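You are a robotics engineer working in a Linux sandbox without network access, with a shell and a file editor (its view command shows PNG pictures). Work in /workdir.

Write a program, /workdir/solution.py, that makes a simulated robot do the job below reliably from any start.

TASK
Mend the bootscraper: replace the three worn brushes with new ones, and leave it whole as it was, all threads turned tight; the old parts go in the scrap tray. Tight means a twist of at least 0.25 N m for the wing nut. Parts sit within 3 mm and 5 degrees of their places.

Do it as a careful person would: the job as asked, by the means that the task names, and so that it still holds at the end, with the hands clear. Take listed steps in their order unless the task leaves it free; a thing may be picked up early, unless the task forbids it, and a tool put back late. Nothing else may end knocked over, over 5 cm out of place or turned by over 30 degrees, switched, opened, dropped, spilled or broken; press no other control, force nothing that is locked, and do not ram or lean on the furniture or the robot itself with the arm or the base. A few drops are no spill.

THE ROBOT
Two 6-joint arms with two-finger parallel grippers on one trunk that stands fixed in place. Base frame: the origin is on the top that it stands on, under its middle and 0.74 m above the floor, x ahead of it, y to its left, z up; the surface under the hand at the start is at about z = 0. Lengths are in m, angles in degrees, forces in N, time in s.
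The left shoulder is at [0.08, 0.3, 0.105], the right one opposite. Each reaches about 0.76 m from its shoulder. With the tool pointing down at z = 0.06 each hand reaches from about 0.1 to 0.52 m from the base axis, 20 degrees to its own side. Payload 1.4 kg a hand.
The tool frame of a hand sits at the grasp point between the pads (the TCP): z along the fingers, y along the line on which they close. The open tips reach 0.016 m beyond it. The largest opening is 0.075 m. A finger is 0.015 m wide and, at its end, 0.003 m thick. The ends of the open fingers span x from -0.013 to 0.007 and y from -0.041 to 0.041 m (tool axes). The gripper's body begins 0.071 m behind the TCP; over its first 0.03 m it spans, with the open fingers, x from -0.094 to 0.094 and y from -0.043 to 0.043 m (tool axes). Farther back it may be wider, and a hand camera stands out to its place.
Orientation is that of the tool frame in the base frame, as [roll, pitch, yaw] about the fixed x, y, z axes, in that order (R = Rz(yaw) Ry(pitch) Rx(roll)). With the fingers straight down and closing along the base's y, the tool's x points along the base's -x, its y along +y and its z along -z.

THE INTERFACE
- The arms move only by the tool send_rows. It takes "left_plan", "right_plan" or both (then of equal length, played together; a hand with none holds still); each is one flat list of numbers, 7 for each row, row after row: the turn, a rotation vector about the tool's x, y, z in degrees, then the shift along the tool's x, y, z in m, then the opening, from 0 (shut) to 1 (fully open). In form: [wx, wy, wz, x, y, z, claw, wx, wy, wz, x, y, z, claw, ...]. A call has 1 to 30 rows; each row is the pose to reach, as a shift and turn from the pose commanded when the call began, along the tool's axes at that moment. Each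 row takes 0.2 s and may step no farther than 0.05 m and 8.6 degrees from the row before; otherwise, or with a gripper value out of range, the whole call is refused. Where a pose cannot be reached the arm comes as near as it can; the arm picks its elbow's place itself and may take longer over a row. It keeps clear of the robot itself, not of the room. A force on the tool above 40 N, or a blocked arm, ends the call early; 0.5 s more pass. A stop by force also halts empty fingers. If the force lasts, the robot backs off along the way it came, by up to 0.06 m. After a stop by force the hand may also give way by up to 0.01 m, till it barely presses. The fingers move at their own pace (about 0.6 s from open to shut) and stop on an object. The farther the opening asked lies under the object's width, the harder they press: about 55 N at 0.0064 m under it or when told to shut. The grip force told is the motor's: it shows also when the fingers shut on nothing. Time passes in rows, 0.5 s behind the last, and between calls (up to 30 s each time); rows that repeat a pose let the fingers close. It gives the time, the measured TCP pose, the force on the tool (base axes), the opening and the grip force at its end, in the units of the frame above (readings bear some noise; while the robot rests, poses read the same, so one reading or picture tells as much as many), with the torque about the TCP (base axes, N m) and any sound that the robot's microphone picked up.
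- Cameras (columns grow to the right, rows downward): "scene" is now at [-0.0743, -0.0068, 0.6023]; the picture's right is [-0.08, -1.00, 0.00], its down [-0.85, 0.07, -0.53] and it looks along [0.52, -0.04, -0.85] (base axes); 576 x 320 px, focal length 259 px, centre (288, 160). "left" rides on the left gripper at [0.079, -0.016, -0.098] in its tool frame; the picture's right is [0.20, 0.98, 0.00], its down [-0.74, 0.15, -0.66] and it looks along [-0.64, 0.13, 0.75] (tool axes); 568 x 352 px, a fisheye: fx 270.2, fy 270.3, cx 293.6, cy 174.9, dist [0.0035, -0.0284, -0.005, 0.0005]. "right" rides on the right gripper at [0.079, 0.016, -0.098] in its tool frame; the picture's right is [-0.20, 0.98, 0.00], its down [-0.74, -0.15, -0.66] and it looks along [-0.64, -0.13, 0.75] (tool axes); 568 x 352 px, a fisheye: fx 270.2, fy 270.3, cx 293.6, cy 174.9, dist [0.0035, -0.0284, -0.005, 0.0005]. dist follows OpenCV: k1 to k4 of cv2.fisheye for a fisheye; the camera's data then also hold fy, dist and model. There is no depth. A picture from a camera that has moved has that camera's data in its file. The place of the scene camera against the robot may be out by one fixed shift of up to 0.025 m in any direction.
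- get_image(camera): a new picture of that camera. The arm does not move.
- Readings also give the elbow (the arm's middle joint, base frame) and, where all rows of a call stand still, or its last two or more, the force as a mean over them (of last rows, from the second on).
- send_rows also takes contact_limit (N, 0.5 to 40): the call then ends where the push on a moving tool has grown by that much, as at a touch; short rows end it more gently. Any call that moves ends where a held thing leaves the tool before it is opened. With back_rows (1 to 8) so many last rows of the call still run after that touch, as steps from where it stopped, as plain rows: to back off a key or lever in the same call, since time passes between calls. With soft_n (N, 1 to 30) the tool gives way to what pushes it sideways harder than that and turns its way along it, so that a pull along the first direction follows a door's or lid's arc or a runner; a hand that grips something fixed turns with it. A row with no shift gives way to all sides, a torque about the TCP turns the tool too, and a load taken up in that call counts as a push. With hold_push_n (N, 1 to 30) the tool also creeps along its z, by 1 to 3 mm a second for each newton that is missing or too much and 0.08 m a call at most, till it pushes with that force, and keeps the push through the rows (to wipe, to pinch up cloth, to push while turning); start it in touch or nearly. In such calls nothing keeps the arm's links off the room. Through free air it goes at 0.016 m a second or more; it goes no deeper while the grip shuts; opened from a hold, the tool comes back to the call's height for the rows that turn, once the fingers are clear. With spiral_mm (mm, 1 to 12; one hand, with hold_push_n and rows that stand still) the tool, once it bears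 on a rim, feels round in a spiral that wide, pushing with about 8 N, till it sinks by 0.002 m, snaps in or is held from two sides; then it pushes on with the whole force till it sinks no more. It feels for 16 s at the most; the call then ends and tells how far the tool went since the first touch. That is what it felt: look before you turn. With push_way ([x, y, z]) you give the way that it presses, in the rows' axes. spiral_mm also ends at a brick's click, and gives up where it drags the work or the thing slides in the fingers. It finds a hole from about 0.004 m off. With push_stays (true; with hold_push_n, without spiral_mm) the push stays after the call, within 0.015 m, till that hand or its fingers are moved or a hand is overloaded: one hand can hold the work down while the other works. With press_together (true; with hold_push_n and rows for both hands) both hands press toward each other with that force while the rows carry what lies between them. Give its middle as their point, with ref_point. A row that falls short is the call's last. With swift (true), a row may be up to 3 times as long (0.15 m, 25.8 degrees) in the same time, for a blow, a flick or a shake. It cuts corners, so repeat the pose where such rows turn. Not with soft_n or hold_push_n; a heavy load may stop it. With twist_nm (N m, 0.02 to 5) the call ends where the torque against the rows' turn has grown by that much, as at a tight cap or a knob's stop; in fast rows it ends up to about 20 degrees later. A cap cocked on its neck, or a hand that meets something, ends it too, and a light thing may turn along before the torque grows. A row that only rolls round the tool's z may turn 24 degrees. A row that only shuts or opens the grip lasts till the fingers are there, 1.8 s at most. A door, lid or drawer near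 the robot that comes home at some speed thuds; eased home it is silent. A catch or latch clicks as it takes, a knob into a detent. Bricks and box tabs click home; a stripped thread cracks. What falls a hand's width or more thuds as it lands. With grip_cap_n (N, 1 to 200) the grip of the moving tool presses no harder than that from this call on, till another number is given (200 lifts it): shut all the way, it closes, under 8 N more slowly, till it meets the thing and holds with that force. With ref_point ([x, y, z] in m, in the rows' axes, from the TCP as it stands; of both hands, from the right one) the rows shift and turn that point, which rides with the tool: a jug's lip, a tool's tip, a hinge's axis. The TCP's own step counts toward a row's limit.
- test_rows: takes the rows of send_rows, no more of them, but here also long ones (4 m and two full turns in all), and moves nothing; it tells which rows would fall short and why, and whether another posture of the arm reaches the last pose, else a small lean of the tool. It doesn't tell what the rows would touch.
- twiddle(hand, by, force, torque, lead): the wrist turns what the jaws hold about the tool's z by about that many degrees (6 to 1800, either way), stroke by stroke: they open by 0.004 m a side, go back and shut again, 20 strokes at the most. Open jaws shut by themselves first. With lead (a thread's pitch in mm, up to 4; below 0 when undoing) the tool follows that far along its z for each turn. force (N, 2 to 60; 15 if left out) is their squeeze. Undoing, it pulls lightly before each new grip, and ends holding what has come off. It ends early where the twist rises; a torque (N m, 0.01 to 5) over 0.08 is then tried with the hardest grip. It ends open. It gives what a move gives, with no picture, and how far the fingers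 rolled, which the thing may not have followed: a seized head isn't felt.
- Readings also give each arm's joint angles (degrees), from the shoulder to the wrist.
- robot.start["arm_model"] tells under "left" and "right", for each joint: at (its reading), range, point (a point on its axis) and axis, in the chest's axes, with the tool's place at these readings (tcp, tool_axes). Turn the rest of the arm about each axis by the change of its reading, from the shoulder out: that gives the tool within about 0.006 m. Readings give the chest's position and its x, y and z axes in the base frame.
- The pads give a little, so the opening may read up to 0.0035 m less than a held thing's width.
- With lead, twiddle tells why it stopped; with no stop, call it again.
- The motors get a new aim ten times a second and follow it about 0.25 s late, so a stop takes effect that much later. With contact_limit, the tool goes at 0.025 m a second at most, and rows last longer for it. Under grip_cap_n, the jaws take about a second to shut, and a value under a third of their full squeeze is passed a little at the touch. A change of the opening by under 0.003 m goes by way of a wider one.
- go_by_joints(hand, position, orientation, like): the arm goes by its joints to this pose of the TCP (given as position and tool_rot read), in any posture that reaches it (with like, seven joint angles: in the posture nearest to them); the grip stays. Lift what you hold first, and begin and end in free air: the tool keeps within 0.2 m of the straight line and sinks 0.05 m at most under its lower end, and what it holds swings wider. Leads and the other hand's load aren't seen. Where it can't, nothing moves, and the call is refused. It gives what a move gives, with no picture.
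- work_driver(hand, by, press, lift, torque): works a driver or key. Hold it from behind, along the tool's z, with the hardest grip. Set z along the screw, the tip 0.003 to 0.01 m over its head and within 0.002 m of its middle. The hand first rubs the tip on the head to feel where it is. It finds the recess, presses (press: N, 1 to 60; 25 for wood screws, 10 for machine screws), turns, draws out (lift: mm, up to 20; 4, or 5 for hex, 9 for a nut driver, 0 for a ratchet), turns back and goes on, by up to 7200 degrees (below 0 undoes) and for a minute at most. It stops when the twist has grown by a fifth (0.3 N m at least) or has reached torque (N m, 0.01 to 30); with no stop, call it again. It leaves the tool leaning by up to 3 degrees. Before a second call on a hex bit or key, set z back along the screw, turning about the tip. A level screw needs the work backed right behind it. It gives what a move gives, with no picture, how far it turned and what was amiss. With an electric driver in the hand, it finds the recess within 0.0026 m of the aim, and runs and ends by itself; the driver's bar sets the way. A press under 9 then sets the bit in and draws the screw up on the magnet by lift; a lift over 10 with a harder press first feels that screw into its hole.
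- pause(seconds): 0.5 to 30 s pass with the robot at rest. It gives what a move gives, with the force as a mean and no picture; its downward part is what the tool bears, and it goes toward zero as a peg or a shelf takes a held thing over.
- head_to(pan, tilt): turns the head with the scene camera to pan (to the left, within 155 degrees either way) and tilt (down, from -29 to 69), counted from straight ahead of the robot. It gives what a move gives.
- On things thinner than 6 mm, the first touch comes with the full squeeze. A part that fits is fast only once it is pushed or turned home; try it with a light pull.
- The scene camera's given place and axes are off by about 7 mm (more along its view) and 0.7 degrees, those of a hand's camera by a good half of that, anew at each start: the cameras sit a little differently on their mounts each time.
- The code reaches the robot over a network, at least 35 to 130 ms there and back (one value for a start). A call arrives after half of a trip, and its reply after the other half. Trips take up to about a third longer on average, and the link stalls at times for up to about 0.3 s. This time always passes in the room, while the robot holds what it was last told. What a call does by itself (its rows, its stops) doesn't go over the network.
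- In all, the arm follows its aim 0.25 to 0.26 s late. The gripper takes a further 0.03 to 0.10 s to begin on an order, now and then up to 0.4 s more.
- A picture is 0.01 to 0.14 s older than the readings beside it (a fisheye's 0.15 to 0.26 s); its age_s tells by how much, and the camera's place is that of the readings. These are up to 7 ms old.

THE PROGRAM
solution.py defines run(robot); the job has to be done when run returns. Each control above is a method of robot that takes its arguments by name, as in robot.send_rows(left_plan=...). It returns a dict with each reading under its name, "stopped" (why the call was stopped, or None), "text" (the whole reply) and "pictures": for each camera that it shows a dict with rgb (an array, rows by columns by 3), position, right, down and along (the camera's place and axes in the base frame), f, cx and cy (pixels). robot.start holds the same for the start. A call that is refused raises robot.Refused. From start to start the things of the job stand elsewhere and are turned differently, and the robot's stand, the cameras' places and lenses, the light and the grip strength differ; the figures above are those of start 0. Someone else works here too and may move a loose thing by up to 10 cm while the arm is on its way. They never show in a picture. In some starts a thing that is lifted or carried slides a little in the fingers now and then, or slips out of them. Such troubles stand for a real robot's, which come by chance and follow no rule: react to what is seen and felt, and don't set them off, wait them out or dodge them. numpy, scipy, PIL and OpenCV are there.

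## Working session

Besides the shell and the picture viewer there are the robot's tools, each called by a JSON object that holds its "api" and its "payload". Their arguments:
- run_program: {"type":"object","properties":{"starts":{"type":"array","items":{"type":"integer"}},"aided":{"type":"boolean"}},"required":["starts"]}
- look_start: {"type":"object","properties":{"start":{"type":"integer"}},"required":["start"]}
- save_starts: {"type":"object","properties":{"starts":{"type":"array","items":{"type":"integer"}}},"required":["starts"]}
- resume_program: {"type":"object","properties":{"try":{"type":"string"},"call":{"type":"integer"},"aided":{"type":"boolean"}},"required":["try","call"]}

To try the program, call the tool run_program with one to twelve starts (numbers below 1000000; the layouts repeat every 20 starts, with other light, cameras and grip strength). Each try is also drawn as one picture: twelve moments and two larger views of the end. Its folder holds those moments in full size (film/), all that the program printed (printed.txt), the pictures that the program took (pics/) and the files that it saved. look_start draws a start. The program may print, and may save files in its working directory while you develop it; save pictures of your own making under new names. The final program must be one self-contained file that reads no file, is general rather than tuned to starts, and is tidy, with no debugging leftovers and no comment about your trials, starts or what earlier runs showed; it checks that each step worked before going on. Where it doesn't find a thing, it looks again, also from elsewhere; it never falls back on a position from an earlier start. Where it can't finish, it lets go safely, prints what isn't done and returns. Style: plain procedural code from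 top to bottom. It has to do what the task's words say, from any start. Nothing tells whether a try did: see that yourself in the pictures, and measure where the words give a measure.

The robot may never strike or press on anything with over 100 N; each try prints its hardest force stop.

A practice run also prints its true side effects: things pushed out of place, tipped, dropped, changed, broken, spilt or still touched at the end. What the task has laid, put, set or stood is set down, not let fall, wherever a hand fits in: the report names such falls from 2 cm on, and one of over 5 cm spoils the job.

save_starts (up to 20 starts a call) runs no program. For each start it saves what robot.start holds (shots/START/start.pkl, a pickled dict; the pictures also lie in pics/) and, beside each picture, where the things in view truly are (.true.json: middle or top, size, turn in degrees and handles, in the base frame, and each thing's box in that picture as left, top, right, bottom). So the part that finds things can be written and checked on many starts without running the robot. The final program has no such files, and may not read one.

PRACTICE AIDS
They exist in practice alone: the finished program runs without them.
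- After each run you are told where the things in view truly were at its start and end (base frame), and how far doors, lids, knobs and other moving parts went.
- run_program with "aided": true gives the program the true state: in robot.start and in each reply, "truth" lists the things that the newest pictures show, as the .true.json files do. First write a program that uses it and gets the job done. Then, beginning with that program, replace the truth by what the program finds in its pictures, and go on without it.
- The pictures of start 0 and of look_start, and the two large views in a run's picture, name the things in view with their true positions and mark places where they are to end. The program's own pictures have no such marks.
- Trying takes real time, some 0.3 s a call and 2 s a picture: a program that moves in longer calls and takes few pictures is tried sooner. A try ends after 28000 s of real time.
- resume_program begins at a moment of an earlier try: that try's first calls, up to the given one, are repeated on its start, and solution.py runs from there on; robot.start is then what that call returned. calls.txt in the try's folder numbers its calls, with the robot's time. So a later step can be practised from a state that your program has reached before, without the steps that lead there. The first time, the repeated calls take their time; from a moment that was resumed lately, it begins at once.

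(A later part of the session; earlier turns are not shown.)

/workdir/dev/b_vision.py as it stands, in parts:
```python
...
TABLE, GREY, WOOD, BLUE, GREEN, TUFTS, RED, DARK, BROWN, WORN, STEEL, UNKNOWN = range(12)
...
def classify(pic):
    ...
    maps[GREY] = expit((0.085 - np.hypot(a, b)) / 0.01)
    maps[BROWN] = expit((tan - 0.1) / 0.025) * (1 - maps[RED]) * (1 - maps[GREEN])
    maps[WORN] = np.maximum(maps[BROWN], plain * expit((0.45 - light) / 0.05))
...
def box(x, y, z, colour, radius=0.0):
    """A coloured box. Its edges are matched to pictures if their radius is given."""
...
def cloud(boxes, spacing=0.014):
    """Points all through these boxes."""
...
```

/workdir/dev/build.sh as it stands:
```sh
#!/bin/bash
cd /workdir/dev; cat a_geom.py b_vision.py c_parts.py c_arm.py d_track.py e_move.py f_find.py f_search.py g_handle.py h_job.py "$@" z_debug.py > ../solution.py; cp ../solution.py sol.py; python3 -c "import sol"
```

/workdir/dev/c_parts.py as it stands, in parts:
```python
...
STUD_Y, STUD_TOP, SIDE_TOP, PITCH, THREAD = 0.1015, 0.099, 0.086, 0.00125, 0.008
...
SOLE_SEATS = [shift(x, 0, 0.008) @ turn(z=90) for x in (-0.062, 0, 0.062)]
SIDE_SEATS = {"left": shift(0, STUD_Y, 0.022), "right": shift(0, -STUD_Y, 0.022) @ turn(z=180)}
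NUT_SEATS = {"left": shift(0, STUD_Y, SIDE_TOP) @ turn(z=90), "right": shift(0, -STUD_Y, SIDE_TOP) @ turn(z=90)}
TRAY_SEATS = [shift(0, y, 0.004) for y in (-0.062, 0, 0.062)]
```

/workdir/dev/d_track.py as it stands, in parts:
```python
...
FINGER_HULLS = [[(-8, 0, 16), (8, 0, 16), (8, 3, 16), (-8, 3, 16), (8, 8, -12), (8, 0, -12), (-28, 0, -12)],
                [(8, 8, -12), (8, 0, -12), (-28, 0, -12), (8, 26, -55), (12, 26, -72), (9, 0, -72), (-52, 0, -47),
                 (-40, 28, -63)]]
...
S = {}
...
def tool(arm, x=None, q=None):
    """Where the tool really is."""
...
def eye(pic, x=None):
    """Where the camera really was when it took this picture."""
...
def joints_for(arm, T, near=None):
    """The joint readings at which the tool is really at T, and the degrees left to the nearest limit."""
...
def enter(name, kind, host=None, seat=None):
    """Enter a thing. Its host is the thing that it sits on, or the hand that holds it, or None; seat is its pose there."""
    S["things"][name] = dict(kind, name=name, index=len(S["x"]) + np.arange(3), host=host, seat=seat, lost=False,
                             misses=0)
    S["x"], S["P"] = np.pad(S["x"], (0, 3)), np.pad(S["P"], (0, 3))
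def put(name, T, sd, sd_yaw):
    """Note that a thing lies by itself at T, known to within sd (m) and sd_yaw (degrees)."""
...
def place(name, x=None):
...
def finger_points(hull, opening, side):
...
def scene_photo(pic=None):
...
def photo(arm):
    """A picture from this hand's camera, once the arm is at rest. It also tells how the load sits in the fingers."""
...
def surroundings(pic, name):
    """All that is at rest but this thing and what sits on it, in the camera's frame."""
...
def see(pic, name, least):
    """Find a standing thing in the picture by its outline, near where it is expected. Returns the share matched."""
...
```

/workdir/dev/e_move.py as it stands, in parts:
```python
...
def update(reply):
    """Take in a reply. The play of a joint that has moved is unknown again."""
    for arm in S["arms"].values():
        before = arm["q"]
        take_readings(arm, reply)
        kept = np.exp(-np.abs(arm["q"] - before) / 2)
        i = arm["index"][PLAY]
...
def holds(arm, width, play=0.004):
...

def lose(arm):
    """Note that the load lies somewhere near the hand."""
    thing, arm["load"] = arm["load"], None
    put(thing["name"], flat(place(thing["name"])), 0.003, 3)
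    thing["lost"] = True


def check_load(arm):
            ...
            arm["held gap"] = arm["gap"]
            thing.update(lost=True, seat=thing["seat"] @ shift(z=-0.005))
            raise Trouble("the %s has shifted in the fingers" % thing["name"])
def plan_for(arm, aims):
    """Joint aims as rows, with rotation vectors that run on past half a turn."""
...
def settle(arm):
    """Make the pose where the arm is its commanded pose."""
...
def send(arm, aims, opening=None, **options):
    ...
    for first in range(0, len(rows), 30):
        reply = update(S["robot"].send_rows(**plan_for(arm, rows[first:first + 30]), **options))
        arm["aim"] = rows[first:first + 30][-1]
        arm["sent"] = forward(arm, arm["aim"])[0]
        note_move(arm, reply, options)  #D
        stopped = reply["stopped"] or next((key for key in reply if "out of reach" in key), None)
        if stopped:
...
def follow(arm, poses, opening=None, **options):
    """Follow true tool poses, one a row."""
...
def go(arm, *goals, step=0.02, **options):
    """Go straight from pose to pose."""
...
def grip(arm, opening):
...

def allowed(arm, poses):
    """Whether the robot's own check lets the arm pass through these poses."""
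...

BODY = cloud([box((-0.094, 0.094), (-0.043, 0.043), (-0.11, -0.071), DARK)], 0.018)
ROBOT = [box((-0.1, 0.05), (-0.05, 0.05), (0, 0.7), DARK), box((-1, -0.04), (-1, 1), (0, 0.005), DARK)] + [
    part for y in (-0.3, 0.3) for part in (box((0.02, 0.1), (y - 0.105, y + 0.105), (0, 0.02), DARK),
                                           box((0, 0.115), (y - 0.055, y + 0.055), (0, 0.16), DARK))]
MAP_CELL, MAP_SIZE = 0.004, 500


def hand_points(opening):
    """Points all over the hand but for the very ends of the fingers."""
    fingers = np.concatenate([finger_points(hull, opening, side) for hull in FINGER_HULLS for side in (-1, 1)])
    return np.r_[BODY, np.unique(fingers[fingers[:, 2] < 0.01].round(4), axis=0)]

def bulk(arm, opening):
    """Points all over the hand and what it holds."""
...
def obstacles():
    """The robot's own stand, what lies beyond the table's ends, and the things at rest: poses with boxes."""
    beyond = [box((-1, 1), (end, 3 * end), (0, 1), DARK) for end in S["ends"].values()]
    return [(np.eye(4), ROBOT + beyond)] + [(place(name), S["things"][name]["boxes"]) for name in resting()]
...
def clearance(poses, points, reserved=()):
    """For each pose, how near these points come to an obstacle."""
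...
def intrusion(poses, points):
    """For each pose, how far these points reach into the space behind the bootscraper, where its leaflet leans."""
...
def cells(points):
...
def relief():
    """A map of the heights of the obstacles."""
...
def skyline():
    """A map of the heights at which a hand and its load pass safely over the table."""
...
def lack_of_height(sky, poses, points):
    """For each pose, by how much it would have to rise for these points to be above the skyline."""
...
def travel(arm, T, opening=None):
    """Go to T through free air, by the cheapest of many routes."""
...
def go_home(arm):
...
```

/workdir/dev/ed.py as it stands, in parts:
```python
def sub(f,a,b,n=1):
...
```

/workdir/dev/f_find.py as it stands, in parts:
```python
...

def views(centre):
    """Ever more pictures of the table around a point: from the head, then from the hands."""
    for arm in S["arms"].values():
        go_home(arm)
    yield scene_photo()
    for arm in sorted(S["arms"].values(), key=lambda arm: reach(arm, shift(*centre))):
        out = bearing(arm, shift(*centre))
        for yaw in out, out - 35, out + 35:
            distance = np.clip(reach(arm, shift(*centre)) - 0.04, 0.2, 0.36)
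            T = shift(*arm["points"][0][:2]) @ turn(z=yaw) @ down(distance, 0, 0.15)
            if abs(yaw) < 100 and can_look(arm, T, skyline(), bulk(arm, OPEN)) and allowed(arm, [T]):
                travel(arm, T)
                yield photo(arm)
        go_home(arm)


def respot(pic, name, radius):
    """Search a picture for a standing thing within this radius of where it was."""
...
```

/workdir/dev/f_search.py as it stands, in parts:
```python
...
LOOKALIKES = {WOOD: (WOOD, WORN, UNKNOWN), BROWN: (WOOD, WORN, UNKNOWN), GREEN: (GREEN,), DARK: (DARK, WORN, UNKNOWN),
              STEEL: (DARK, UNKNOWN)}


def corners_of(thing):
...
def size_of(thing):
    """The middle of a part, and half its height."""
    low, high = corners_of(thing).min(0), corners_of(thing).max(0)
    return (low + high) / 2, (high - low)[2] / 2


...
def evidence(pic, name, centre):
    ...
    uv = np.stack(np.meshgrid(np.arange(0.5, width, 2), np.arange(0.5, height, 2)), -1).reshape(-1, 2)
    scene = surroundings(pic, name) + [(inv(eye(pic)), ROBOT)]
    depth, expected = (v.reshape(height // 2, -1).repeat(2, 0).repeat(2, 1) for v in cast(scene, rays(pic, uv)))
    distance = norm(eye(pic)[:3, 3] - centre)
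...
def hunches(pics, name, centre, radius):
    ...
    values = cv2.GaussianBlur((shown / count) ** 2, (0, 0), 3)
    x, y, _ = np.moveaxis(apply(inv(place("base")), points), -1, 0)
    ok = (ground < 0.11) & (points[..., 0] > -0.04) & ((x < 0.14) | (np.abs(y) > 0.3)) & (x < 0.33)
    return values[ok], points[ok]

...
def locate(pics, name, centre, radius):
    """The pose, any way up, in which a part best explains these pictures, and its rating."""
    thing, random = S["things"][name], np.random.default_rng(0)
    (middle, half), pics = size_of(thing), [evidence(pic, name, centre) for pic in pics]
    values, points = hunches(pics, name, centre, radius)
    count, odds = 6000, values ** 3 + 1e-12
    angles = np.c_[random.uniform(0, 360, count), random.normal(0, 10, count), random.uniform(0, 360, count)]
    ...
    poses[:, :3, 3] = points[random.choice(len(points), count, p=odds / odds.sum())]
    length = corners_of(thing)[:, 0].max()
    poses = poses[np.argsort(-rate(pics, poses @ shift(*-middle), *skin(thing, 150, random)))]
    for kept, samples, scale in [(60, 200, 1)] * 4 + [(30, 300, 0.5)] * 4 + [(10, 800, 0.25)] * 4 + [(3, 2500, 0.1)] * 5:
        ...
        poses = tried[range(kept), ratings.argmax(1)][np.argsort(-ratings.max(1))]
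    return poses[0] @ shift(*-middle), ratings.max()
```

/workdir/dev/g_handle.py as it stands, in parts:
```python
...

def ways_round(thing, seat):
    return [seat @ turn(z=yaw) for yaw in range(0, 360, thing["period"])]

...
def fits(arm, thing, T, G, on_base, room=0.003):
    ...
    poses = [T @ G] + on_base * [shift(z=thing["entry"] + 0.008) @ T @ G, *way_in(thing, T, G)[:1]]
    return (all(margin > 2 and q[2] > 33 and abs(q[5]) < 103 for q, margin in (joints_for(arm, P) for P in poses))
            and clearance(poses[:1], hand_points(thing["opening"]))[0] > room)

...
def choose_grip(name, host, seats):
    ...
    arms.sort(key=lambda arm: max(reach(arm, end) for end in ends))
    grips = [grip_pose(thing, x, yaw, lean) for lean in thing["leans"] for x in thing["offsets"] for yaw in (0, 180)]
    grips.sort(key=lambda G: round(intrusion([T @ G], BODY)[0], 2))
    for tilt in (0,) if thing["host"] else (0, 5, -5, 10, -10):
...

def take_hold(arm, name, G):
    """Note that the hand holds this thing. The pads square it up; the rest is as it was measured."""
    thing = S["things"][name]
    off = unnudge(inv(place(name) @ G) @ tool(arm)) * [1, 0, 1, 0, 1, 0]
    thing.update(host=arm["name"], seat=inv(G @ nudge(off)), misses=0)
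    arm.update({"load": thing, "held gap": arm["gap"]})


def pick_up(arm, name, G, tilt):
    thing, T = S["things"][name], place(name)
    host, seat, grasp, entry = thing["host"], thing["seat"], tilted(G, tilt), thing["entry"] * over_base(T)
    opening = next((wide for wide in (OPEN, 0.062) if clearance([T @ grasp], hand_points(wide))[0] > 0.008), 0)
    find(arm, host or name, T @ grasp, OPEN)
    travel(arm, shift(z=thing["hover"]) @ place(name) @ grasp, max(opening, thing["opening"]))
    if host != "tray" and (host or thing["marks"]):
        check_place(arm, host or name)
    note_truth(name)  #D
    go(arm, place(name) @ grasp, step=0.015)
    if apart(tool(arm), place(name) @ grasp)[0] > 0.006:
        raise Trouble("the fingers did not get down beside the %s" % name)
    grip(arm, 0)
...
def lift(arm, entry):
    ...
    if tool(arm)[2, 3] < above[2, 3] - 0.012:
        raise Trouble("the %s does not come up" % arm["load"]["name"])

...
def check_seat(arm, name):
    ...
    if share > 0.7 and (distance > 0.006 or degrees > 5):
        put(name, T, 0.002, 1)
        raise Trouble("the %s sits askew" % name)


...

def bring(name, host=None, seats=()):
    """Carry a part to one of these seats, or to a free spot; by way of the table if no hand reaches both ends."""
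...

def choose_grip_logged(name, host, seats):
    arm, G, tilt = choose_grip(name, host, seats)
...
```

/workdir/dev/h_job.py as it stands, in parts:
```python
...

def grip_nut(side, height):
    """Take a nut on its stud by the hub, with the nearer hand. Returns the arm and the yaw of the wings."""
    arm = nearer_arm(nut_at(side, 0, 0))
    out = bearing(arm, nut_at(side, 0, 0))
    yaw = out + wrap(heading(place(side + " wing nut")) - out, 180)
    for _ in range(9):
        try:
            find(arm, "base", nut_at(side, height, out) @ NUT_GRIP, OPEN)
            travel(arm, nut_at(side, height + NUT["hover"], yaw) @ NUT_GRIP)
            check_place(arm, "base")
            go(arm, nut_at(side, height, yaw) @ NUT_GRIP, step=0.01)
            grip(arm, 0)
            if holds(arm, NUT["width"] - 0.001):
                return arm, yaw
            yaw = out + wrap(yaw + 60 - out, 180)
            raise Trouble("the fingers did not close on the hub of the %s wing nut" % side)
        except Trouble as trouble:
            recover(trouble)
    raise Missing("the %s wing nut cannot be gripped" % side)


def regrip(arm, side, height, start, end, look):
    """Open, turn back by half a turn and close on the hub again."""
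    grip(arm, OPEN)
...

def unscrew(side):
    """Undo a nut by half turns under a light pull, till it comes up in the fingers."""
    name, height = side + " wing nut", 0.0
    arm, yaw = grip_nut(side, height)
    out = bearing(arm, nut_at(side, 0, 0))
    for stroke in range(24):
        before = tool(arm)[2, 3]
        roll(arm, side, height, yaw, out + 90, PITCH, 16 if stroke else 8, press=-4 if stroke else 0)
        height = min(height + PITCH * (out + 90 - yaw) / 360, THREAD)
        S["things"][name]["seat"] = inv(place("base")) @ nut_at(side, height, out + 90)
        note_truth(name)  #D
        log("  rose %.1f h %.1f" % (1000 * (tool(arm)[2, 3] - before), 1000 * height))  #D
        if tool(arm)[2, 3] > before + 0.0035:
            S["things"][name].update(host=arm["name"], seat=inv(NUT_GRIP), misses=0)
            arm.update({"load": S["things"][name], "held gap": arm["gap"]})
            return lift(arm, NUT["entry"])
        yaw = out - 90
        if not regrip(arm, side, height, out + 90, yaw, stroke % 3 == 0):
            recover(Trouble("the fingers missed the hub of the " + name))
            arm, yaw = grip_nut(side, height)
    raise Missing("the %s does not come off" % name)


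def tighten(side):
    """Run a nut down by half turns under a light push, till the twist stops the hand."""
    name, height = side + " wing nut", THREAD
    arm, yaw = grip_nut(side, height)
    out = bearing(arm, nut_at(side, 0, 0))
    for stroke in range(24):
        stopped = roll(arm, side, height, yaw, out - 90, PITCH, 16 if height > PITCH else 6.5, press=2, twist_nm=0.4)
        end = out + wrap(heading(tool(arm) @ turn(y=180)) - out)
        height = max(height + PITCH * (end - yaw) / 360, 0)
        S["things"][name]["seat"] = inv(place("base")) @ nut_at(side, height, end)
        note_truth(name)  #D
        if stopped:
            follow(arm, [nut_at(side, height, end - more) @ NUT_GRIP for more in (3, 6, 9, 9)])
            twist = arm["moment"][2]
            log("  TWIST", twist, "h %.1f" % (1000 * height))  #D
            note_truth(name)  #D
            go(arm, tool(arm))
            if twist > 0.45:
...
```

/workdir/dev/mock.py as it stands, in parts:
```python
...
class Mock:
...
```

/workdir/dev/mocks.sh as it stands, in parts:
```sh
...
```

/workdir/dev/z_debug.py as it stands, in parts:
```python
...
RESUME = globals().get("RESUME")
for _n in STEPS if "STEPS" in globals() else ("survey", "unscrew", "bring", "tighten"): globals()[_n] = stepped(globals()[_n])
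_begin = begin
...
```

```bash
cd /workdir/dev; python3 - <<'E'
from ed import *
sub('b_vision.py','expit((tan - 0.1) / 0.025)','expit((tan - 0.075) / 0.018)')
sub('c_parts.py','''TRAY_SEATS = [shift(0, y, 0.004) for y in (-0.062, 0, 0.062)]
''','''TRAY_SEATS = [shift(0, y, 0.004) for y in (-0.062, 0, 0.062)]
SEATS = {"new brush": SOLE_SEATS, "worn brush": SOLE_SEATS, "side brush": SIDE_SEATS.values(), "nut": []}
''')
sub('d_track.py','''    """Enter a thing. Its host is the thing that it sits on, or the hand that holds it, or None; seat is its pose there."""
    S["things"][name] = dict(kind, name=name, index=len(S["x"]) + np.arange(3), host=host, seat=seat, lost=False,
                             misses=0)''','''    """Enter a thing. Its host is the thing that it sits on, or the hand that holds it, or None; seat is its pose there."""
    S["things"][name] = dict(kind, name=name, index=len(S["x"]) + np.arange(3), host=host, seat=seat, lost=False,
                             askew=False, misses=0)''')
sub('e_move.py','''    put(thing["name"], flat(place(thing["name"])), 0.003, 3)
    thing["lost"] = True
''','''    put(thing["name"], place(thing["name"]), 0.003, 3)
    thing["lost"] = True
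''')
sub('e_move.py','thing.update(lost=True, seat=','thing.update(askew=True, seat=')
sub('e_move.py','''BODY = cloud([box((-0.094, 0.094), (-0.043, 0.043), (-0.11, -0.071), DARK)], 0.018)
ROBOT = [box((-0.1, 0.05), (-0.05, 0.05), (0, 0.7), DARK), box((-1, -0.04), (-1, 1), (0, 0.005), DARK)] + [
    part for y in (-0.3, 0.3) for part in (box((0.02, 0.1), (y - 0.105, y + 0.105), (0, 0.02), DARK),
                                           box((0, 0.115), (y - 0.055, y + 0.055), (0, 0.16), DARK))]
''','''BODY = np.r_[cloud([box((-0.094, 0.094), (-0.043, 0.043), (-0.11, -0.071), DARK)], 0.018),
             cloud([box((-0.085, 0), (-0.04, 0.04), (-0.2, -0.135), DARK)], 0.04)]
ROBOT = [box((-0.1, 0.05), (-0.05, 0.05), (0, 0.7), UNKNOWN), box((-1, -0.04), (-1, 1), (0, 0.005), UNKNOWN)] + [
    part for y in (-0.3, 0.3) for part in (box((0.02, 0.1), (y - 0.105, y + 0.105), (0, 0.02), UNKNOWN),
                                           box((0, 0.115), (y - 0.055, y + 0.055), (0, 0.16), UNKNOWN))]
TABLE_TOP = [(np.eye(4), [box((-1, 1), (-1, 1), (-1, 0), TABLE)])]
''')
sub('e_move.py','''def hand_points(opening):
    """Points all over the hand but for the very ends of the fingers."""
    fingers = np.concatenate([finger_points(hull, opening, side) for hull in FINGER_HULLS for side in (-1, 1)])
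    return np.r_[BODY, np.unique(fingers[fingers[:, 2] < 0.01].round(4), axis=0)]''','''def hand_points(opening, end=0.01):
    """Points all over the hand, up to this far beyond the TCP."""
    fingers = np.concatenate([finger_points(hull, opening, side) for hull in FINGER_HULLS for side in (-1, 1)])
    return np.r_[BODY, np.unique(fingers[fingers[:, 2] < end].round(4), axis=0)]''')
sub('e_move.py','(end, 3 * end), (0, 1), DARK)','(end, 3 * end), (0, 1), UNKNOWN)')
sub('e_move.py','''def allowed(arm, poses):''','''def within_reach(arm, poses):
    """Whether the arm takes all these poses without coming near a joint's limit or folding up."""
    return all(margin > 2 and q[2] > 33 and abs(q[5]) < 103 for q, margin in (joints_for(arm, T) for T in poses))


def allowed(arm, poses):''')
sub('e_move.py','''        reply = update(S["robot"].send_rows(**plan_for(arm, rows[first:first + 30]), **options))
''','''        try:
            reply = update(S["robot"].send_rows(**plan_for(arm, rows[first:first + 30]), **options))
        except S["robot"].Refused as refusal:
            raise Trouble("a move was refused: %s" % refusal)
''')
between('f_find.py','def views(centre):','def respot','''def views(centre):
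    """Ever more pictures of the table: from the head, then from the hands, beginning near this point."""
    for arm in S["arms"].values():
        go_home(arm)
    yield scene_photo()
    posts = [(arm, shift(*arm["points"][0][:2]) @ turn(z=yaw) @ down(distance, 0, 0.15)) for arm in S["arms"].values()
             for distance, step in ((0.2, 45), (0.33, 30)) for yaw in range(-90, 91, step)]
    visited = []
    for arm, T in sorted(posts, key=lambda post: norm(post[1][:2, 3] - centre)):
        if (all(apart(T, other)[0] > 0.1 for other in visited) and can_look(arm, T, skyline(), bulk(arm, OPEN))
                and allowed(arm, [T])):
            visited.append(T)
            travel(arm, T)
            yield photo(arm)


''')
sub('f_search.py','''              STEEL: (DARK, UNKNOWN)}
''','''              STEEL: (DARK, UNKNOWN)}
LEAFLET = [box((0.135, 0.4), (-0.31, 0.31), (0, 0.5), UNKNOWN)]
''')
sub('f_search.py','''    """The middle of a part, and half its height."""
    low, high = corners_of(thing).min(0), corners_of(thing).max(0)
    return (low + high) / 2, (high - low)[2] / 2
''','''    """The middle of a part, half its height and half its length."""
    low, high = corners_of(thing).min(0), corners_of(thing).max(0)
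    return (low + high) / 2, (high - low)[2] / 2, high[0]
''')
sub('f_search.py','''    scene = surroundings(pic, name) + [(inv(eye(pic)), ROBOT)]
''','''    scene = [(inv(eye(pic)) @ T, boxes) for T, boxes in [*obstacles(), (place("base"), LEAFLET)]]
''')
sub('f_search.py','''    x, y, _ = np.moveaxis(apply(inv(place("base")), points), -1, 0)
    ok = (ground < 0.11) & (points[..., 0] > -0.04) & ((x < 0.14) | (np.abs(y) > 0.3)) & (x < 0.33)
''','''    ok = (ground < 0.11) & (x > -0.04) & (x < 0.65)
''')
sub('f_search.py','''    (middle, half), pics = size_of(thing), [evidence(pic, name, centre) for pic in pics]
    values, points = hunches(pics, name, centre, radius)
''','''    (middle, half, length), pics = size_of(thing), [evidence(pic, name, centre) for pic in pics]
    values, points = hunches(pics, name, centre, radius)
''')
sub('f_search.py','''    length = corners_of(thing)[:, 0].max()
''','')
sub('f_search.py','"""The pose, any way up, in which a part best explains these pictures, and its rating."""','"""The best rating that a part gets from these pictures, any way up, and its pose then."""')
sub('f_search.py','''    return poses[0] @ shift(*-middle), ratings.max()''','''    return ratings.max(), poses[0] @ shift(*-middle)


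def close_ups(centre, length):
    """Pictures from several sides of a part that lies at centre."""
    sky, points, pics = skyline(), hand_points(OPEN), []
    for arm in sorted(S["arms"].values(), key=lambda arm: reach(arm, shift(*centre))):
        for aside in (-50, 0, 50) if len(pics) < 2 else ():
            facing = shift(*centre) @ turn(z=bearing(arm, shift(*centre)) + aside)
            for lean in 5, 15, 25, 35, -10:
                T = facing @ turn(y=-lean) @ down(-0.3 * length, 0, 0.03 + length)
                T = shift(z=np.clip(lack_of_height(sky, [T], points)[0], 0, 0.1)) @ T
                if can_look(arm, T, sky, points) and within_reach(arm, [T]) and allowed(arm, [T]):
                    travel(arm, T, OPEN)
                    pics.append(photo(arm))
                    see(pics[-1], "base", 0.7)
                    break
    return pics


def inspect(name, centre):
    """Look closely at a place, and again if the part shows off to one side. Returns its rating and pose."""
    (middle, _, length), found = size_of(S["things"][name]), (0.0, None)
    for _ in range(2):
        pics = close_ups(centre, length)
        found = locate(pics, name, centre, 0.08 + length) if pics else found
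        log("  INSPECT", name, (1000 * centre).round(), len(pics), "rating %.2f" % found[0], *([(1000 * apply(found[1], middle)).round(), "yaw %.0f tilt %.0f" % (heading(found[1]), tilt_of(found[1]))] if pics else []))  #D
        if found[0] < 0.08 or norm(apply(found[1], middle) - centre) < 0.02 + length / 4:
            break
        centre = apply(found[1], middle)
    return found


def guesses(name):
    """Ever more places where a lost part may lie, beginning under the place where it last was."""
    middle, half, _ = size_of(S["things"][name])
    was = apply(place(name), middle)
    was[2] = min(relief()[tuple(cells(was)[::-1])], SIDE_TOP) + half
    tried = [was]
    yield was
    for pic in views(was[:2]):
        values, points = hunches([evidence(pic, name, was)], name, was, 0.45)
        values /= 1 + (norm(points - was, axis=1) / 0.3) ** 2
        for least in 0.06, 0.2:
            values *= np.min([norm((points - other)[:, :2], axis=1) for other in tried], 0) > 0.05
            log("  hunch %.2f" % values.max(), (1000 * points[values.argmax()]).round())  #D
            if values.max() > least:
                tried.append(points[values.argmax()])
                yield tried[-1]


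def search(name):
    """Find a lost part, and note whether it is back in a seat, stands on the table or lies askew."""
    thing, rating, T = S["things"][name], 0.0, None
    for centre in guesses(name):
        rating, T = max((rating, T), inspect(name, centre), key=lambda found: found[0])
        if rating > 0.2 + 0.05 * thing["misses"]:
            break
    if rating < 0.12:
        raise Missing("the %s is nowhere to be seen" % name)
    if thing["kind"] == "worn brush":
        middle = shift(*size_of(thing)[0])
        T = min((T @ middle @ turn(x=roll) @ inv(middle) for roll in (0, 90, 180, 270)), key=tilt_of)
    stands = abs(T[2, 3]) < 0.007 and tilt_of(T) < (25 if thing["kind"] == "nut" else 10) and thing["misses"] < 3
    put(name, flat(T) if stands else T, 0.002, 2)
    thing.update(lost=False, askew=not stands)
    for seat in ways_round(thing, SEATS[thing["kind"]]):
        distance, degrees = apart(T, place("base") @ seat)
        if distance < 0.008 and degrees < 6:
            thing.update(host="base", seat=seat, askew=False)
    log("  FOUND", name, "rating %.2f" % rating, "host", thing["host"], "askew", thing["askew"], "tilt %.0f" % tilt_of(T))  #D
    note_truth(name)  #D
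''')
sub('g_handle.py','''def ways_round(thing, seat):
    return [seat @ turn(z=yaw) for yaw in range(0, 360, thing["period"])]''','''def ways_round(thing, seats):
    return [seat @ turn(z=yaw) for seat in seats for yaw in range(0, 360, thing["period"])]''')
sub('g_handle.py','''    return (all(margin > 2 and q[2] > 33 and abs(q[5]) < 103 for q, margin in (joints_for(arm, P) for P in poses))
            and clearance(poses[:1], hand_points(thing["opening"]))[0] > room)''','''    return within_reach(arm, poses) and clearance(poses[:1], hand_points(thing["opening"]))[0] > room''')
sub('g_handle.py','''    grips = [grip_pose(thing, x, yaw, lean) for lean in thing["leans"] for x in thing["offsets"] for yaw in (0, 180)]
''','''    offsets = np.roll(thing["offsets"], -(thing["misses"] // 2))
    grips = [grip_pose(thing, x, yaw, lean) for lean in thing["leans"] for x in offsets for yaw in (0, 180)]
''')
sub('g_handle.py','''    for arm in S["arms"].values():
        go_home(arm)
    raise Trouble("no hand can take hold of the %s" % name)''','''    for arm in S["arms"].values():
        go_home(arm)
    thing["askew"] = thing["misses"] > 1
    raise Trouble("no hand can take hold of the %s" % name)''')
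between('g_handle.py','def take_hold','def pick_up','''def take_hold(arm, name, G):
    """Note that the hand holds this thing. The pads square it up; the rest is as it was measured."""
    thing = S["things"][name]
    off = unnudge(inv(place(name) @ G) @ tool(arm)) * [1, 0, 1, 0, 1, 0]
    thing.update(host=arm["name"], seat=inv(G @ nudge(off)), misses=0)
    arm.update({"load": thing, "held gap": arm["gap"]})


def close_on(arm, name, G, width, play=0.004, press=0.0):
    """Bring the open fingers to their pose on a part, and close them on it."""
    note_truth(name)  #D
    go(arm, place(name) @ G, step=0.015, press=press)
    if apart(tool(arm), place(name) @ G)[0] > 0.002 + play:
        raise Trouble("the fingers did not get down beside the %s" % name)
    grip(arm, 0)
    if not holds(arm, width - 0.001, play):
        raise Trouble("the fingers did not close on the %s" % name)


''')
between('g_handle.py','''    note_truth(name)  #D
    go(arm, place(name) @ grasp, step=0.015)''','''    take_hold(arm, name, G)''','''    close_on(arm, name, grasp, thing["width"])
''')
sub('g_handle.py','''        raise Trouble("the %s does not come up" % arm["load"]["name"])''','''        name = arm["load"]["name"]
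        go(arm, tool(arm))
        lose(arm)
        raise Trouble("the %s does not come up" % name)''')
sub('g_handle.py','''        put(name, T, 0.002, 1)
        raise Trouble("the %s sits askew" % name)''','''        put(name, T, 0.002, 1)
        S["things"][name]["lost"] = True
        raise Trouble("the %s sits askew" % name)''')
between('g_handle.py','def bring(','def choose_grip_logged','''def other_grips(thing):
    """Poses of the tool on a part that lies any side up, and the width there; those nearest to its top come first."""
    if thing["kind"] == "nut":
        for roll, yaw in ((roll, yaw) for roll in sorted(range(-180, 180, 5), key=abs) for yaw in (90, -90)):
            yield shift(z=0.017) @ turn(x=roll) @ grip_pose(dict(middle=0, height=-0.002), 0, yaw, 0), 0.04
    for roll in 0, 90, -90, 180:
        y, z = apply(turn(x=-roll), corners_of(thing))[:, 1:].T
        y = y[z > z.max() - 0.015]
        face = dict(middle=(y.min() + y.max()) / 2, height=z.max() - 0.011)
        for lean, x in ((lean, x) for lean in (0, 15, 30) for x in np.array([0, 0.3, -0.3]) * size_of(thing)[2]):
            for yaw in 0, 180:
                yield turn(x=roll) @ grip_pose(face, x, yaw, lean), np.ptp(y)


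def pick_up_askew(name):
    """Take hold of a part that lies askew, wherever the hand finds room."""
    T = place(name)
    arms = sorted(S["arms"].values(), key=lambda arm: reach(arm, T))
    for G, width in other_grips(S["things"][name]):
        for opening in (OPEN, min(width + 0.014, OPEN)) if (T @ G)[2, 2] < -0.5 else ():
            poses = [shift(z=rise) @ T @ G for rise in np.arange(0, 0.009, 0.001)]
            free = ((clearance(poses, hand_points(opening, 0.02), TABLE_TOP) > 0)
                    & (clearance(poses, hand_points(opening, 0), TABLE_TOP) > 0.003))
            grasp = poses[free.argmax()]
            before = grasp @ shift(z=-0.04)
            for arm in arms if free.any() and not intrusion([grasp], BODY)[0] else ():
                if within_reach(arm, [grasp, before]) and allowed(arm, [before, grasp]):
                    log("GRIP askew", name, arm["name"], "tool tilt %.0f on part %.0f" % (180 - tilt_of(grasp), 180 - tilt_of(G)), "opening", opening, "rise", free.argmax())  #D
                    travel(arm, before, opening)
                    close_on(arm, name, inv(T) @ grasp, width, 0.011, 1)
                    return take_hold(arm, name, inv(T) @ grasp)
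    raise Missing("no hand can take hold of the %s where it lies" % name)


def stand_up(arm):
    """Put the held part on the table as nearly upright as the hand can turn it, and let it settle."""
    thing, opening = arm["load"], min(arm["gap"] + 0.012, OPEN)
    spots, points = [T @ turn(z=yaw) for T in free_spots(thing, [arm])[:200] for yaw in (0, 180)], hand_points(opening)
    for roll in sorted(range(-180, 180, 5), key=abs):
        grasp = shift(z=-apply(turn(x=roll), corners_of(thing))[:, 2].min()) @ turn(x=roll) @ inv(thing["seat"])
        for T in (spot @ grasp for spot in spots if grasp[2, 2] < -0.3 and apply(grasp, points)[:, 2].min() > 0.001):
            poses, out = [T @ shift(z=-0.04), shift(z=0.03) @ T, T], rad(bearing(arm, T))
            if (abs(T[:2, 2] @ [np.cos(out), np.sin(out)]) < 0.4 and clearance(poses, points).min() > 0.012
                    and within_reach(arm, poses) and allowed(arm, poses)):
                log("STAND UP", thing["name"], "roll", roll, "tool tilt %.0f" % (180 - tilt_of(T)), (1000 * T[:3, 3]).round())  #D
                travel(arm, poses[1])
                go(arm, T, step=0.01, press=2)
                note_truth(thing["name"])  #D
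                lose(arm)
                go(arm, tool(arm))
                grip(arm, opening)
                return go(arm, poses[0], shift(z=0.03) @ poses[0], step=0.01)
    raise Missing("there is no room on the table for the %s" % thing["name"])


def bring(name, host=None, seats=()):
    """Carry a part to one of these seats, or to a free spot; by way of the table if no hand reaches both ends."""
    thing = S["things"][name]
    seats = ways_round(thing, seats)
    for _ in range(16):
        try:
            if thing["lost"]:
                search(name)
            if thing["host"] not in SIDE:
                pick_up_askew(name) if thing["askew"] else pick_up(*choose_grip_logged(name, host, seats))
            arm = S["arms"][thing["host"]]
            if thing["askew"]:
                stand_up(arm)
                continue
            for seat in seats if thing["misses"] < 2 else ():
                if fits(arm, thing, frame(host) @ seat, inv(thing["seat"]), host == "base"):
                    return set_down(arm, host, seat)
            set_down(arm, None, parking(arm, bool(seats) and not thing["misses"]))
            if not seats:
                return None
        except Trouble as trouble:
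            if thing["host"] not in SIDE:
                thing["misses"] += 1
                if thing["askew"] or thing["misses"] > 3:
                    put(name, place(name), 0.003, 3)
                    thing["lost"] = True
            recover(trouble)
    raise Missing("the %s could not be brought to its place" % name)


''')
E
grep -n "def pick_up" -A24 g_handle.py | head -40
```

```text
94:def pick_up(arm, name, G, tilt):
95-    thing, T = S["things"][name], place(name)
96-    host, seat, grasp, entry = thing["host"], thing["seat"], tilted(G, tilt), thing["entry"] * over_base(T)
97-    opening = next((wide for wide in (OPEN, 0.062) if clearance([T @ grasp], hand_points(wide))[0] > 0.008), 0)
98-    find(arm, host or name, T @ grasp, OPEN)
99-    travel(arm, shift(z=thing["hover"]) @ place(name) @ grasp, max(opening, thing["opening"]))
100-    if host != "tray" and (host or thing["marks"]):
101-        check_place(arm, host or name)
102-    close_on(arm, name, grasp, thing["width"])
103-    take_hold(arm, name, G)
104-    note_truth(name)  #D
105-    lift(arm, entry)
106-    if thing["kind"] == "side brush" and host:
107-        held = thing["seat"]
108-        photo(arm)
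109-        if apart(held, thing["seat"])[0] > 0.01:
110-            set_down(arm, host, seat, False)
111-            raise Trouble("the %s slid in the fingers" % name)
112-    if doorway(arm, tool(arm)) is not None:
113-        go(arm, doorway(arm, tool(arm)))
114-    note_truth(name)  #D
115-
116-
117-def doorway(arm, T):
118-    """If the load is hemmed in above T, as between the studs: the pose a step nearer where it is free."""
--
259:def pick_up_askew(name):
260-    """Take hold of a part that lies askew, wherever the hand finds room."""
261-    T = place(name)
262-    arms = sorted(S["arms"].values(), key=lambda arm: reach(arm, T))
263-    for G, width in other_grips(S["things"][name]):
264-        for opening in (OPEN, min(width + 0.014, OPEN)) if (T @ G)[2, 2] < -0.5 else ():
265-            poses = [shift(z=rise) @ T @ G for rise in np.arange(0, 0.009, 0.001)]
266-            free = ((clearance(poses, hand_points(opening, 0.02), TABLE_TOP) > 0)
267-                    & (clearance(poses, hand_points(opening, 0), TABLE_TOP) > 0.003))
268-            grasp = poses[free.argmax()]
269-            before = grasp @ shift(z=-0.04)
270-            for arm in arms if free.any() and not intrusion([grasp], BODY)[0] else ():
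271-                if within_reach(arm, [grasp, before]) and allowed(arm, [before, grasp]):
272-                    log("GRIP askew", name, arm["name"], "tool tilt %.0f on part %.0f" % (180 - tilt_of(grasp), 180 - tilt_of(G)), "opening", opening, "rise", free.argmax())  #D
```

```bash
cd /workdir/dev; python3 - <<'E'
from ed import *
sub('g_handle.py','''    if host != "tray" and (host or thing["marks"]):''','''    if host or thing["marks"]:''')
between('h_job.py','def grip_nut','def regrip','''def grip_nut(side, height):
    """Take a nut on its stud by the hub, with the nearer hand. Returns the arm and the yaw of the wings."""
    arm = nearer_arm(nut_at(side, 0, 0))
    out = bearing(arm, nut_at(side, 0, 0))
    yaw = out + wrap(heading(place(side + " wing nut")) - out, 180)
    for _ in range(7):
        try:
            find(arm, "base", nut_at(side, height, out) @ NUT_GRIP, OPEN)
            travel(arm, nut_at(side, height + NUT["hover"], yaw) @ NUT_GRIP)
            check_place(arm, "base")
            go(arm, nut_at(side, height, yaw) @ NUT_GRIP, step=0.01)
            grip(arm, 0)
            if holds(arm, NUT["width"] - 0.001):
                return arm, yaw
            yaw = out + wrap(yaw + 60 - out, 180)
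            raise Trouble("the fingers did not close on the hub of the %s wing nut" % side)
        except Trouble as trouble:
            recover(trouble)
    S["things"][side + " wing nut"]["lost"] = True
    raise Trouble("the %s wing nut is not on its stud" % side)


''')
between('h_job.py','def unscrew',None,'''def unscrew(side):
    """Undo a nut by half turns under a light pull, till it comes up in the fingers."""
    name, height = side + " wing nut", 0.0
    arm, yaw = grip_nut(side, height)
    out = bearing(arm, nut_at(side, 0, 0))
    for stroke in range(24):
        before = tool(arm)[2, 3]
        roll(arm, side, height, yaw, out + 90, PITCH, 16 if stroke else 8, press=-4 if stroke else 0)
        height = min(height + PITCH * (out + 90 - yaw) / 360, THREAD)
        S["things"][name]["seat"] = inv(place("base")) @ nut_at(side, height, out + 90)
        note_truth(name)  #D
        log("  rose %.1f h %.1f" % (1000 * (tool(arm)[2, 3] - before), 1000 * height))  #D
        if tool(arm)[2, 3] > before + 0.0035:
            S["things"][name].update(host=arm["name"], seat=inv(NUT_GRIP), misses=0)
            arm.update({"load": S["things"][name], "held gap": arm["gap"]})
            return lift(arm, NUT["entry"])
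        yaw = out - 90
        if not regrip(arm, side, height, out + 90, yaw, stroke % 3 == 0):
            recover(Trouble("the fingers missed the hub of the " + name))
            arm, yaw = grip_nut(side, height)
    raise Missing("the %s does not come off" % name)


def tighten(side):
    """Run a nut down by half turns under a light push. Returns whether the twist stopped the hand at the thread's end."""
    name, height = side + " wing nut", THREAD
    arm, yaw = grip_nut(side, height)
    out = bearing(arm, nut_at(side, 0, 0))
    for stroke in range(24):
        stopped = roll(arm, side, height, yaw, out - 90, PITCH, 16 if height > PITCH else 6.5, press=2, twist_nm=0.4)
        end = out + wrap(heading(tool(arm) @ turn(y=180)) - out)
        height = max(height + PITCH * (end - yaw) / 360, 0)
        S["things"][name]["seat"] = inv(place("base")) @ nut_at(side, height, end)
        note_truth(name)  #D
        if stopped:
            follow(arm, [nut_at(side, height, end - more) @ NUT_GRIP for more in (3, 6, 9, 9)])
            twist = arm["moment"][2]
            log("  TWIST", twist, "h %.1f" % (1000 * height))  #D
            note_truth(name)  #D
            go(arm, tool(arm))
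            if twist > 0.45:
                break
        yaw = end + 180 if end < out - 80 else end
        if not regrip(arm, side, height, end, yaw, stroke % 3 == 0):
            recover(Trouble("the fingers missed the hub of the " + name))
            arm, yaw = grip_nut(side, height)
    else:
        height = THREAD
    grip(arm, OPEN)
    go(arm, shift(z=0.03) @ tool(arm))
    return height < THREAD / 2


def take_off_nut(side):
    """Undo a nut and put it aside. If it falls where no hand gets at it, that is seen to once the base is bare."""
    name = side + " wing nut"
    try:
        unscrew(side)
    except Trouble as trouble:
        recover(trouble)
    if S["things"][name]["host"] == "base":
        raise Missing("the %s could not be undone" % name)
    try:
        bring(name)
    except Missing as why:
        if S["things"][name]["host"] in SIDE:
            raise
        print("For later:", why)
        log("LATER", why)  #D
        S["things"][name]["lost"] = True


def put_on_nut(side):
    """Set a nut on its stud and turn it tight. If it does not run down, take it off and begin again."""
    name, stud = side + " wing nut", place("base") @ NUT_SEATS[side]
    for _ in range(3):
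        bring(name, "base", [inv(place("base")) @ nut_at(side, THREAD, bearing(nearer_arm(stud), stud) + 20)])
        try:
            if tighten(side):
                S["things"][name]["tight"] = True
                return
            unscrew(side)
        except Trouble as trouble:
            recover(trouble)
    raise Missing("the %s does not get tight" % name)


# ---------------------------------------------------------------- the job

def left_to_do():
    """The steps of the job that are not done, in words."""
    goals = {"worn brush": "tray", "new brush": "base", "side brush": "base"}
    steps = ["the %s is not %s" % (name, "in the tray" if goals[thing["kind"]] == "tray" else "on the base")
             for name, thing in S["things"].items() if thing["host"] != goals.get(thing["kind"], thing["host"])]
    steps += ["the %s is not tightened" % name for name, thing in S["things"].items()
              if thing["kind"] == "nut" and "tight" not in thing]
    return steps or ["no brush is replaced"]


def withdraw(arm):
    """Put down what the hand still holds, and move it out of the way."""
    try:
        if arm["load"]:
            stand_up(arm)
        go_home(arm)
    except (Trouble, Missing) as why:
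        print("The %s hand stays where it is:" % arm["name"], why)
        log("STAYS", why)  #D


def run(robot):
    begin(robot)
    try:
        survey()
        for side in "right", "left":
            take_off_nut(side)
            bring(side + " side brush")
        for k, seat in enumerate(TRAY_SEATS):
            bring("worn brush %d" % (k + 1), "tray", [seat])
        for name in [name for name, thing in S["things"].items() if thing["lost"]]:
            bring(name)
        for seat in SOLE_SEATS[::-1]:
            loose = [name for name in hosted(None) if name.startswith("new brush")]
            bring(min(loose, key=lambda name: norm(place(name)[:2, 3])), "base", [seat])
        for side in "left", "right":
            bring(side + " side brush", "base", [SIDE_SEATS[side]])
            put_on_nut(side)
        print("Done: the new brushes are in, both wing nuts are tight, and the worn brushes are in the tray.")
        log("DONE")  #D
    except (Trouble, Missing) as why:
        print("Stopped, because %s. Not done: %s." % (why, "; ".join(left_to_do())))
        log("NOT DONE", why)  #D
    for arm in sorted(S["arms"].values(), key=lambda arm: not arm["load"]):
        withdraw(arm)
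''')
sub('h_job.py','''    S["things"][side + " wing nut"]["lost"] = True
    raise Trouble("the %s wing nut is not on its stud" % side)''','''    raise Trouble("the %s wing nut cannot be gripped on its stud" % side)''')
sub('h_job.py','''            unscrew(side)
        except Trouble as trouble:
            recover(trouble)
    raise''','''            unscrew(side)
        except Trouble as trouble:
            if S["things"][name]["host"] == "base":
                lose_track(name)
            recover(trouble)
    raise''')
sub('e_move.py','''def lose(arm):
    """Note that the load lies somewhere near the hand."""
    thing, arm["load"] = arm["load"], None
    put(thing["name"], place(thing["name"]), 0.003, 3)
    thing["lost"] = True
''','''def lose_track(name):
    """Note that a part is no longer held or seated, but lies somewhere near where it was."""
    thing = S["things"][name]
    if thing["host"] in SIDE:
        S["arms"][thing["host"]]["load"] = None
    put(name, place(name), 0.003, 3)
    thing["lost"] = True
''')
sub('e_move.py','lose(arm)','lose_track(thing["name"])')
sub('g_handle.py','''        lose(arm)
        raise''','''        lose_track(name)
        raise''')
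sub('g_handle.py','                lose(arm)','                lose_track(thing["name"])')
sub('g_handle.py','''                    put(name, place(name), 0.003, 3)
                    thing["lost"] = True
''','''                    lose_track(name)
''')
sub('g_handle.py','''        put(name, T, 0.002, 1)
        S["things"][name]["lost"] = True
''','''        lose_track(name)
''')
sub('f_find.py','''            thing["lost"] = True
''','''            lose_track(name)
''')
sub('h_job.py','''        S["things"][name]["lost"] = True
''','''        lose_track(name)
''')
sub('z_debug.py','("survey", "unscrew", "bring", "tighten")','("survey", "take_off_nut", "bring", "put_on_nut")')
open('x5.py','w').write('MAX_TROUBLES=20\nMAX_TIME=2000\n')
E
./build.sh x5.py; ./mocks.sh 1 "0 3" "4 15"
```

```text
Stopped, because the left wing nut does not get tight. Not done: the right side brush is not on the base; the left wing nut is not tightened; the right wing nut is not tightened.
start 0 t 484 cpu 85 leaf 36 elbow 129 lack [-0.0, -0.0, -0.0] close [5] {'nut': (85, 82, 139), 'side': (71, 67, 139), 'worn': (54, 60, 108), 'new ': (80, 39, 62)} | rs:r15 ls:r15 wb:r10 wb:r10 wb:r10 nb:l10 nb:r10 nb:r20 nb:l10 ls:r15 lw:r10 ['NOT DONE the left wing nut does not get tight']
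Stopped, because the left wing nut does not get tight. Not done: the right side brush is not on the base; the left wing nut is not tightened; the right wing nut is not tightened.
start 3 t 478 cpu 59 leaf 39 elbow 334 lack [-2.0, -2.0, -0.0] close [3, 4, 5] {'nut': (100, 81, 139), 'side': (55, 79, 139), 'worn': (51, 64, 121), 'new ': (109, 50, 109)} | rs:l15 ls:l15 wb:r20 wb:l20 wb:l10 nb:l10 nb:l10 nb:l10/5 ls:l15 lw:l10 ['NOT DONE the left wing nut does not get tight']
Stopped, because the left wing nut does not get tight. Not done: the right side brush is not on the base; the left wing nut is not tightened; the right wing nut is not tightened.
start 4 t 487 cpu 44 leaf 20 elbow 304 lack [-2.0, -0.0, -0.0] close [4] {'nut': (102, 71, 139), 'side': (53, 77, 139), 'worn': (70, 55, 121), 'new ': (75, 45, 62)} | rs:l15 ls:l15 wb:r10 wb:r10 wb:l10 wb:r10 nb:l10 nb:l10 nb:l0 ls:l15 lw:l10 ['NOT DONE the left wing nut does not get tight']
Stopped, because the left wing nut does not get tight. Not done: the right side brush is not on the base; the left wing nut is not tightened; the right wing nut is not tightened.
start 15 t 493 cpu 77 leaf 25 elbow 130 lack [-0.0, -0.0, -0.0] close [5] {'nut': (138, 81, 139), 'side': (57, 77, 139), 'worn': (61, 58, 68), 'new ': (76, 46, 108)} | rs:r15 ls:r15 wb:r10 wb:r10 wb:r10 nb:l10 nb:r10 nb:r10 nb:l20 ls:r15 lw:r10 ['NOT DONE the left wing nut does not get tight']
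```

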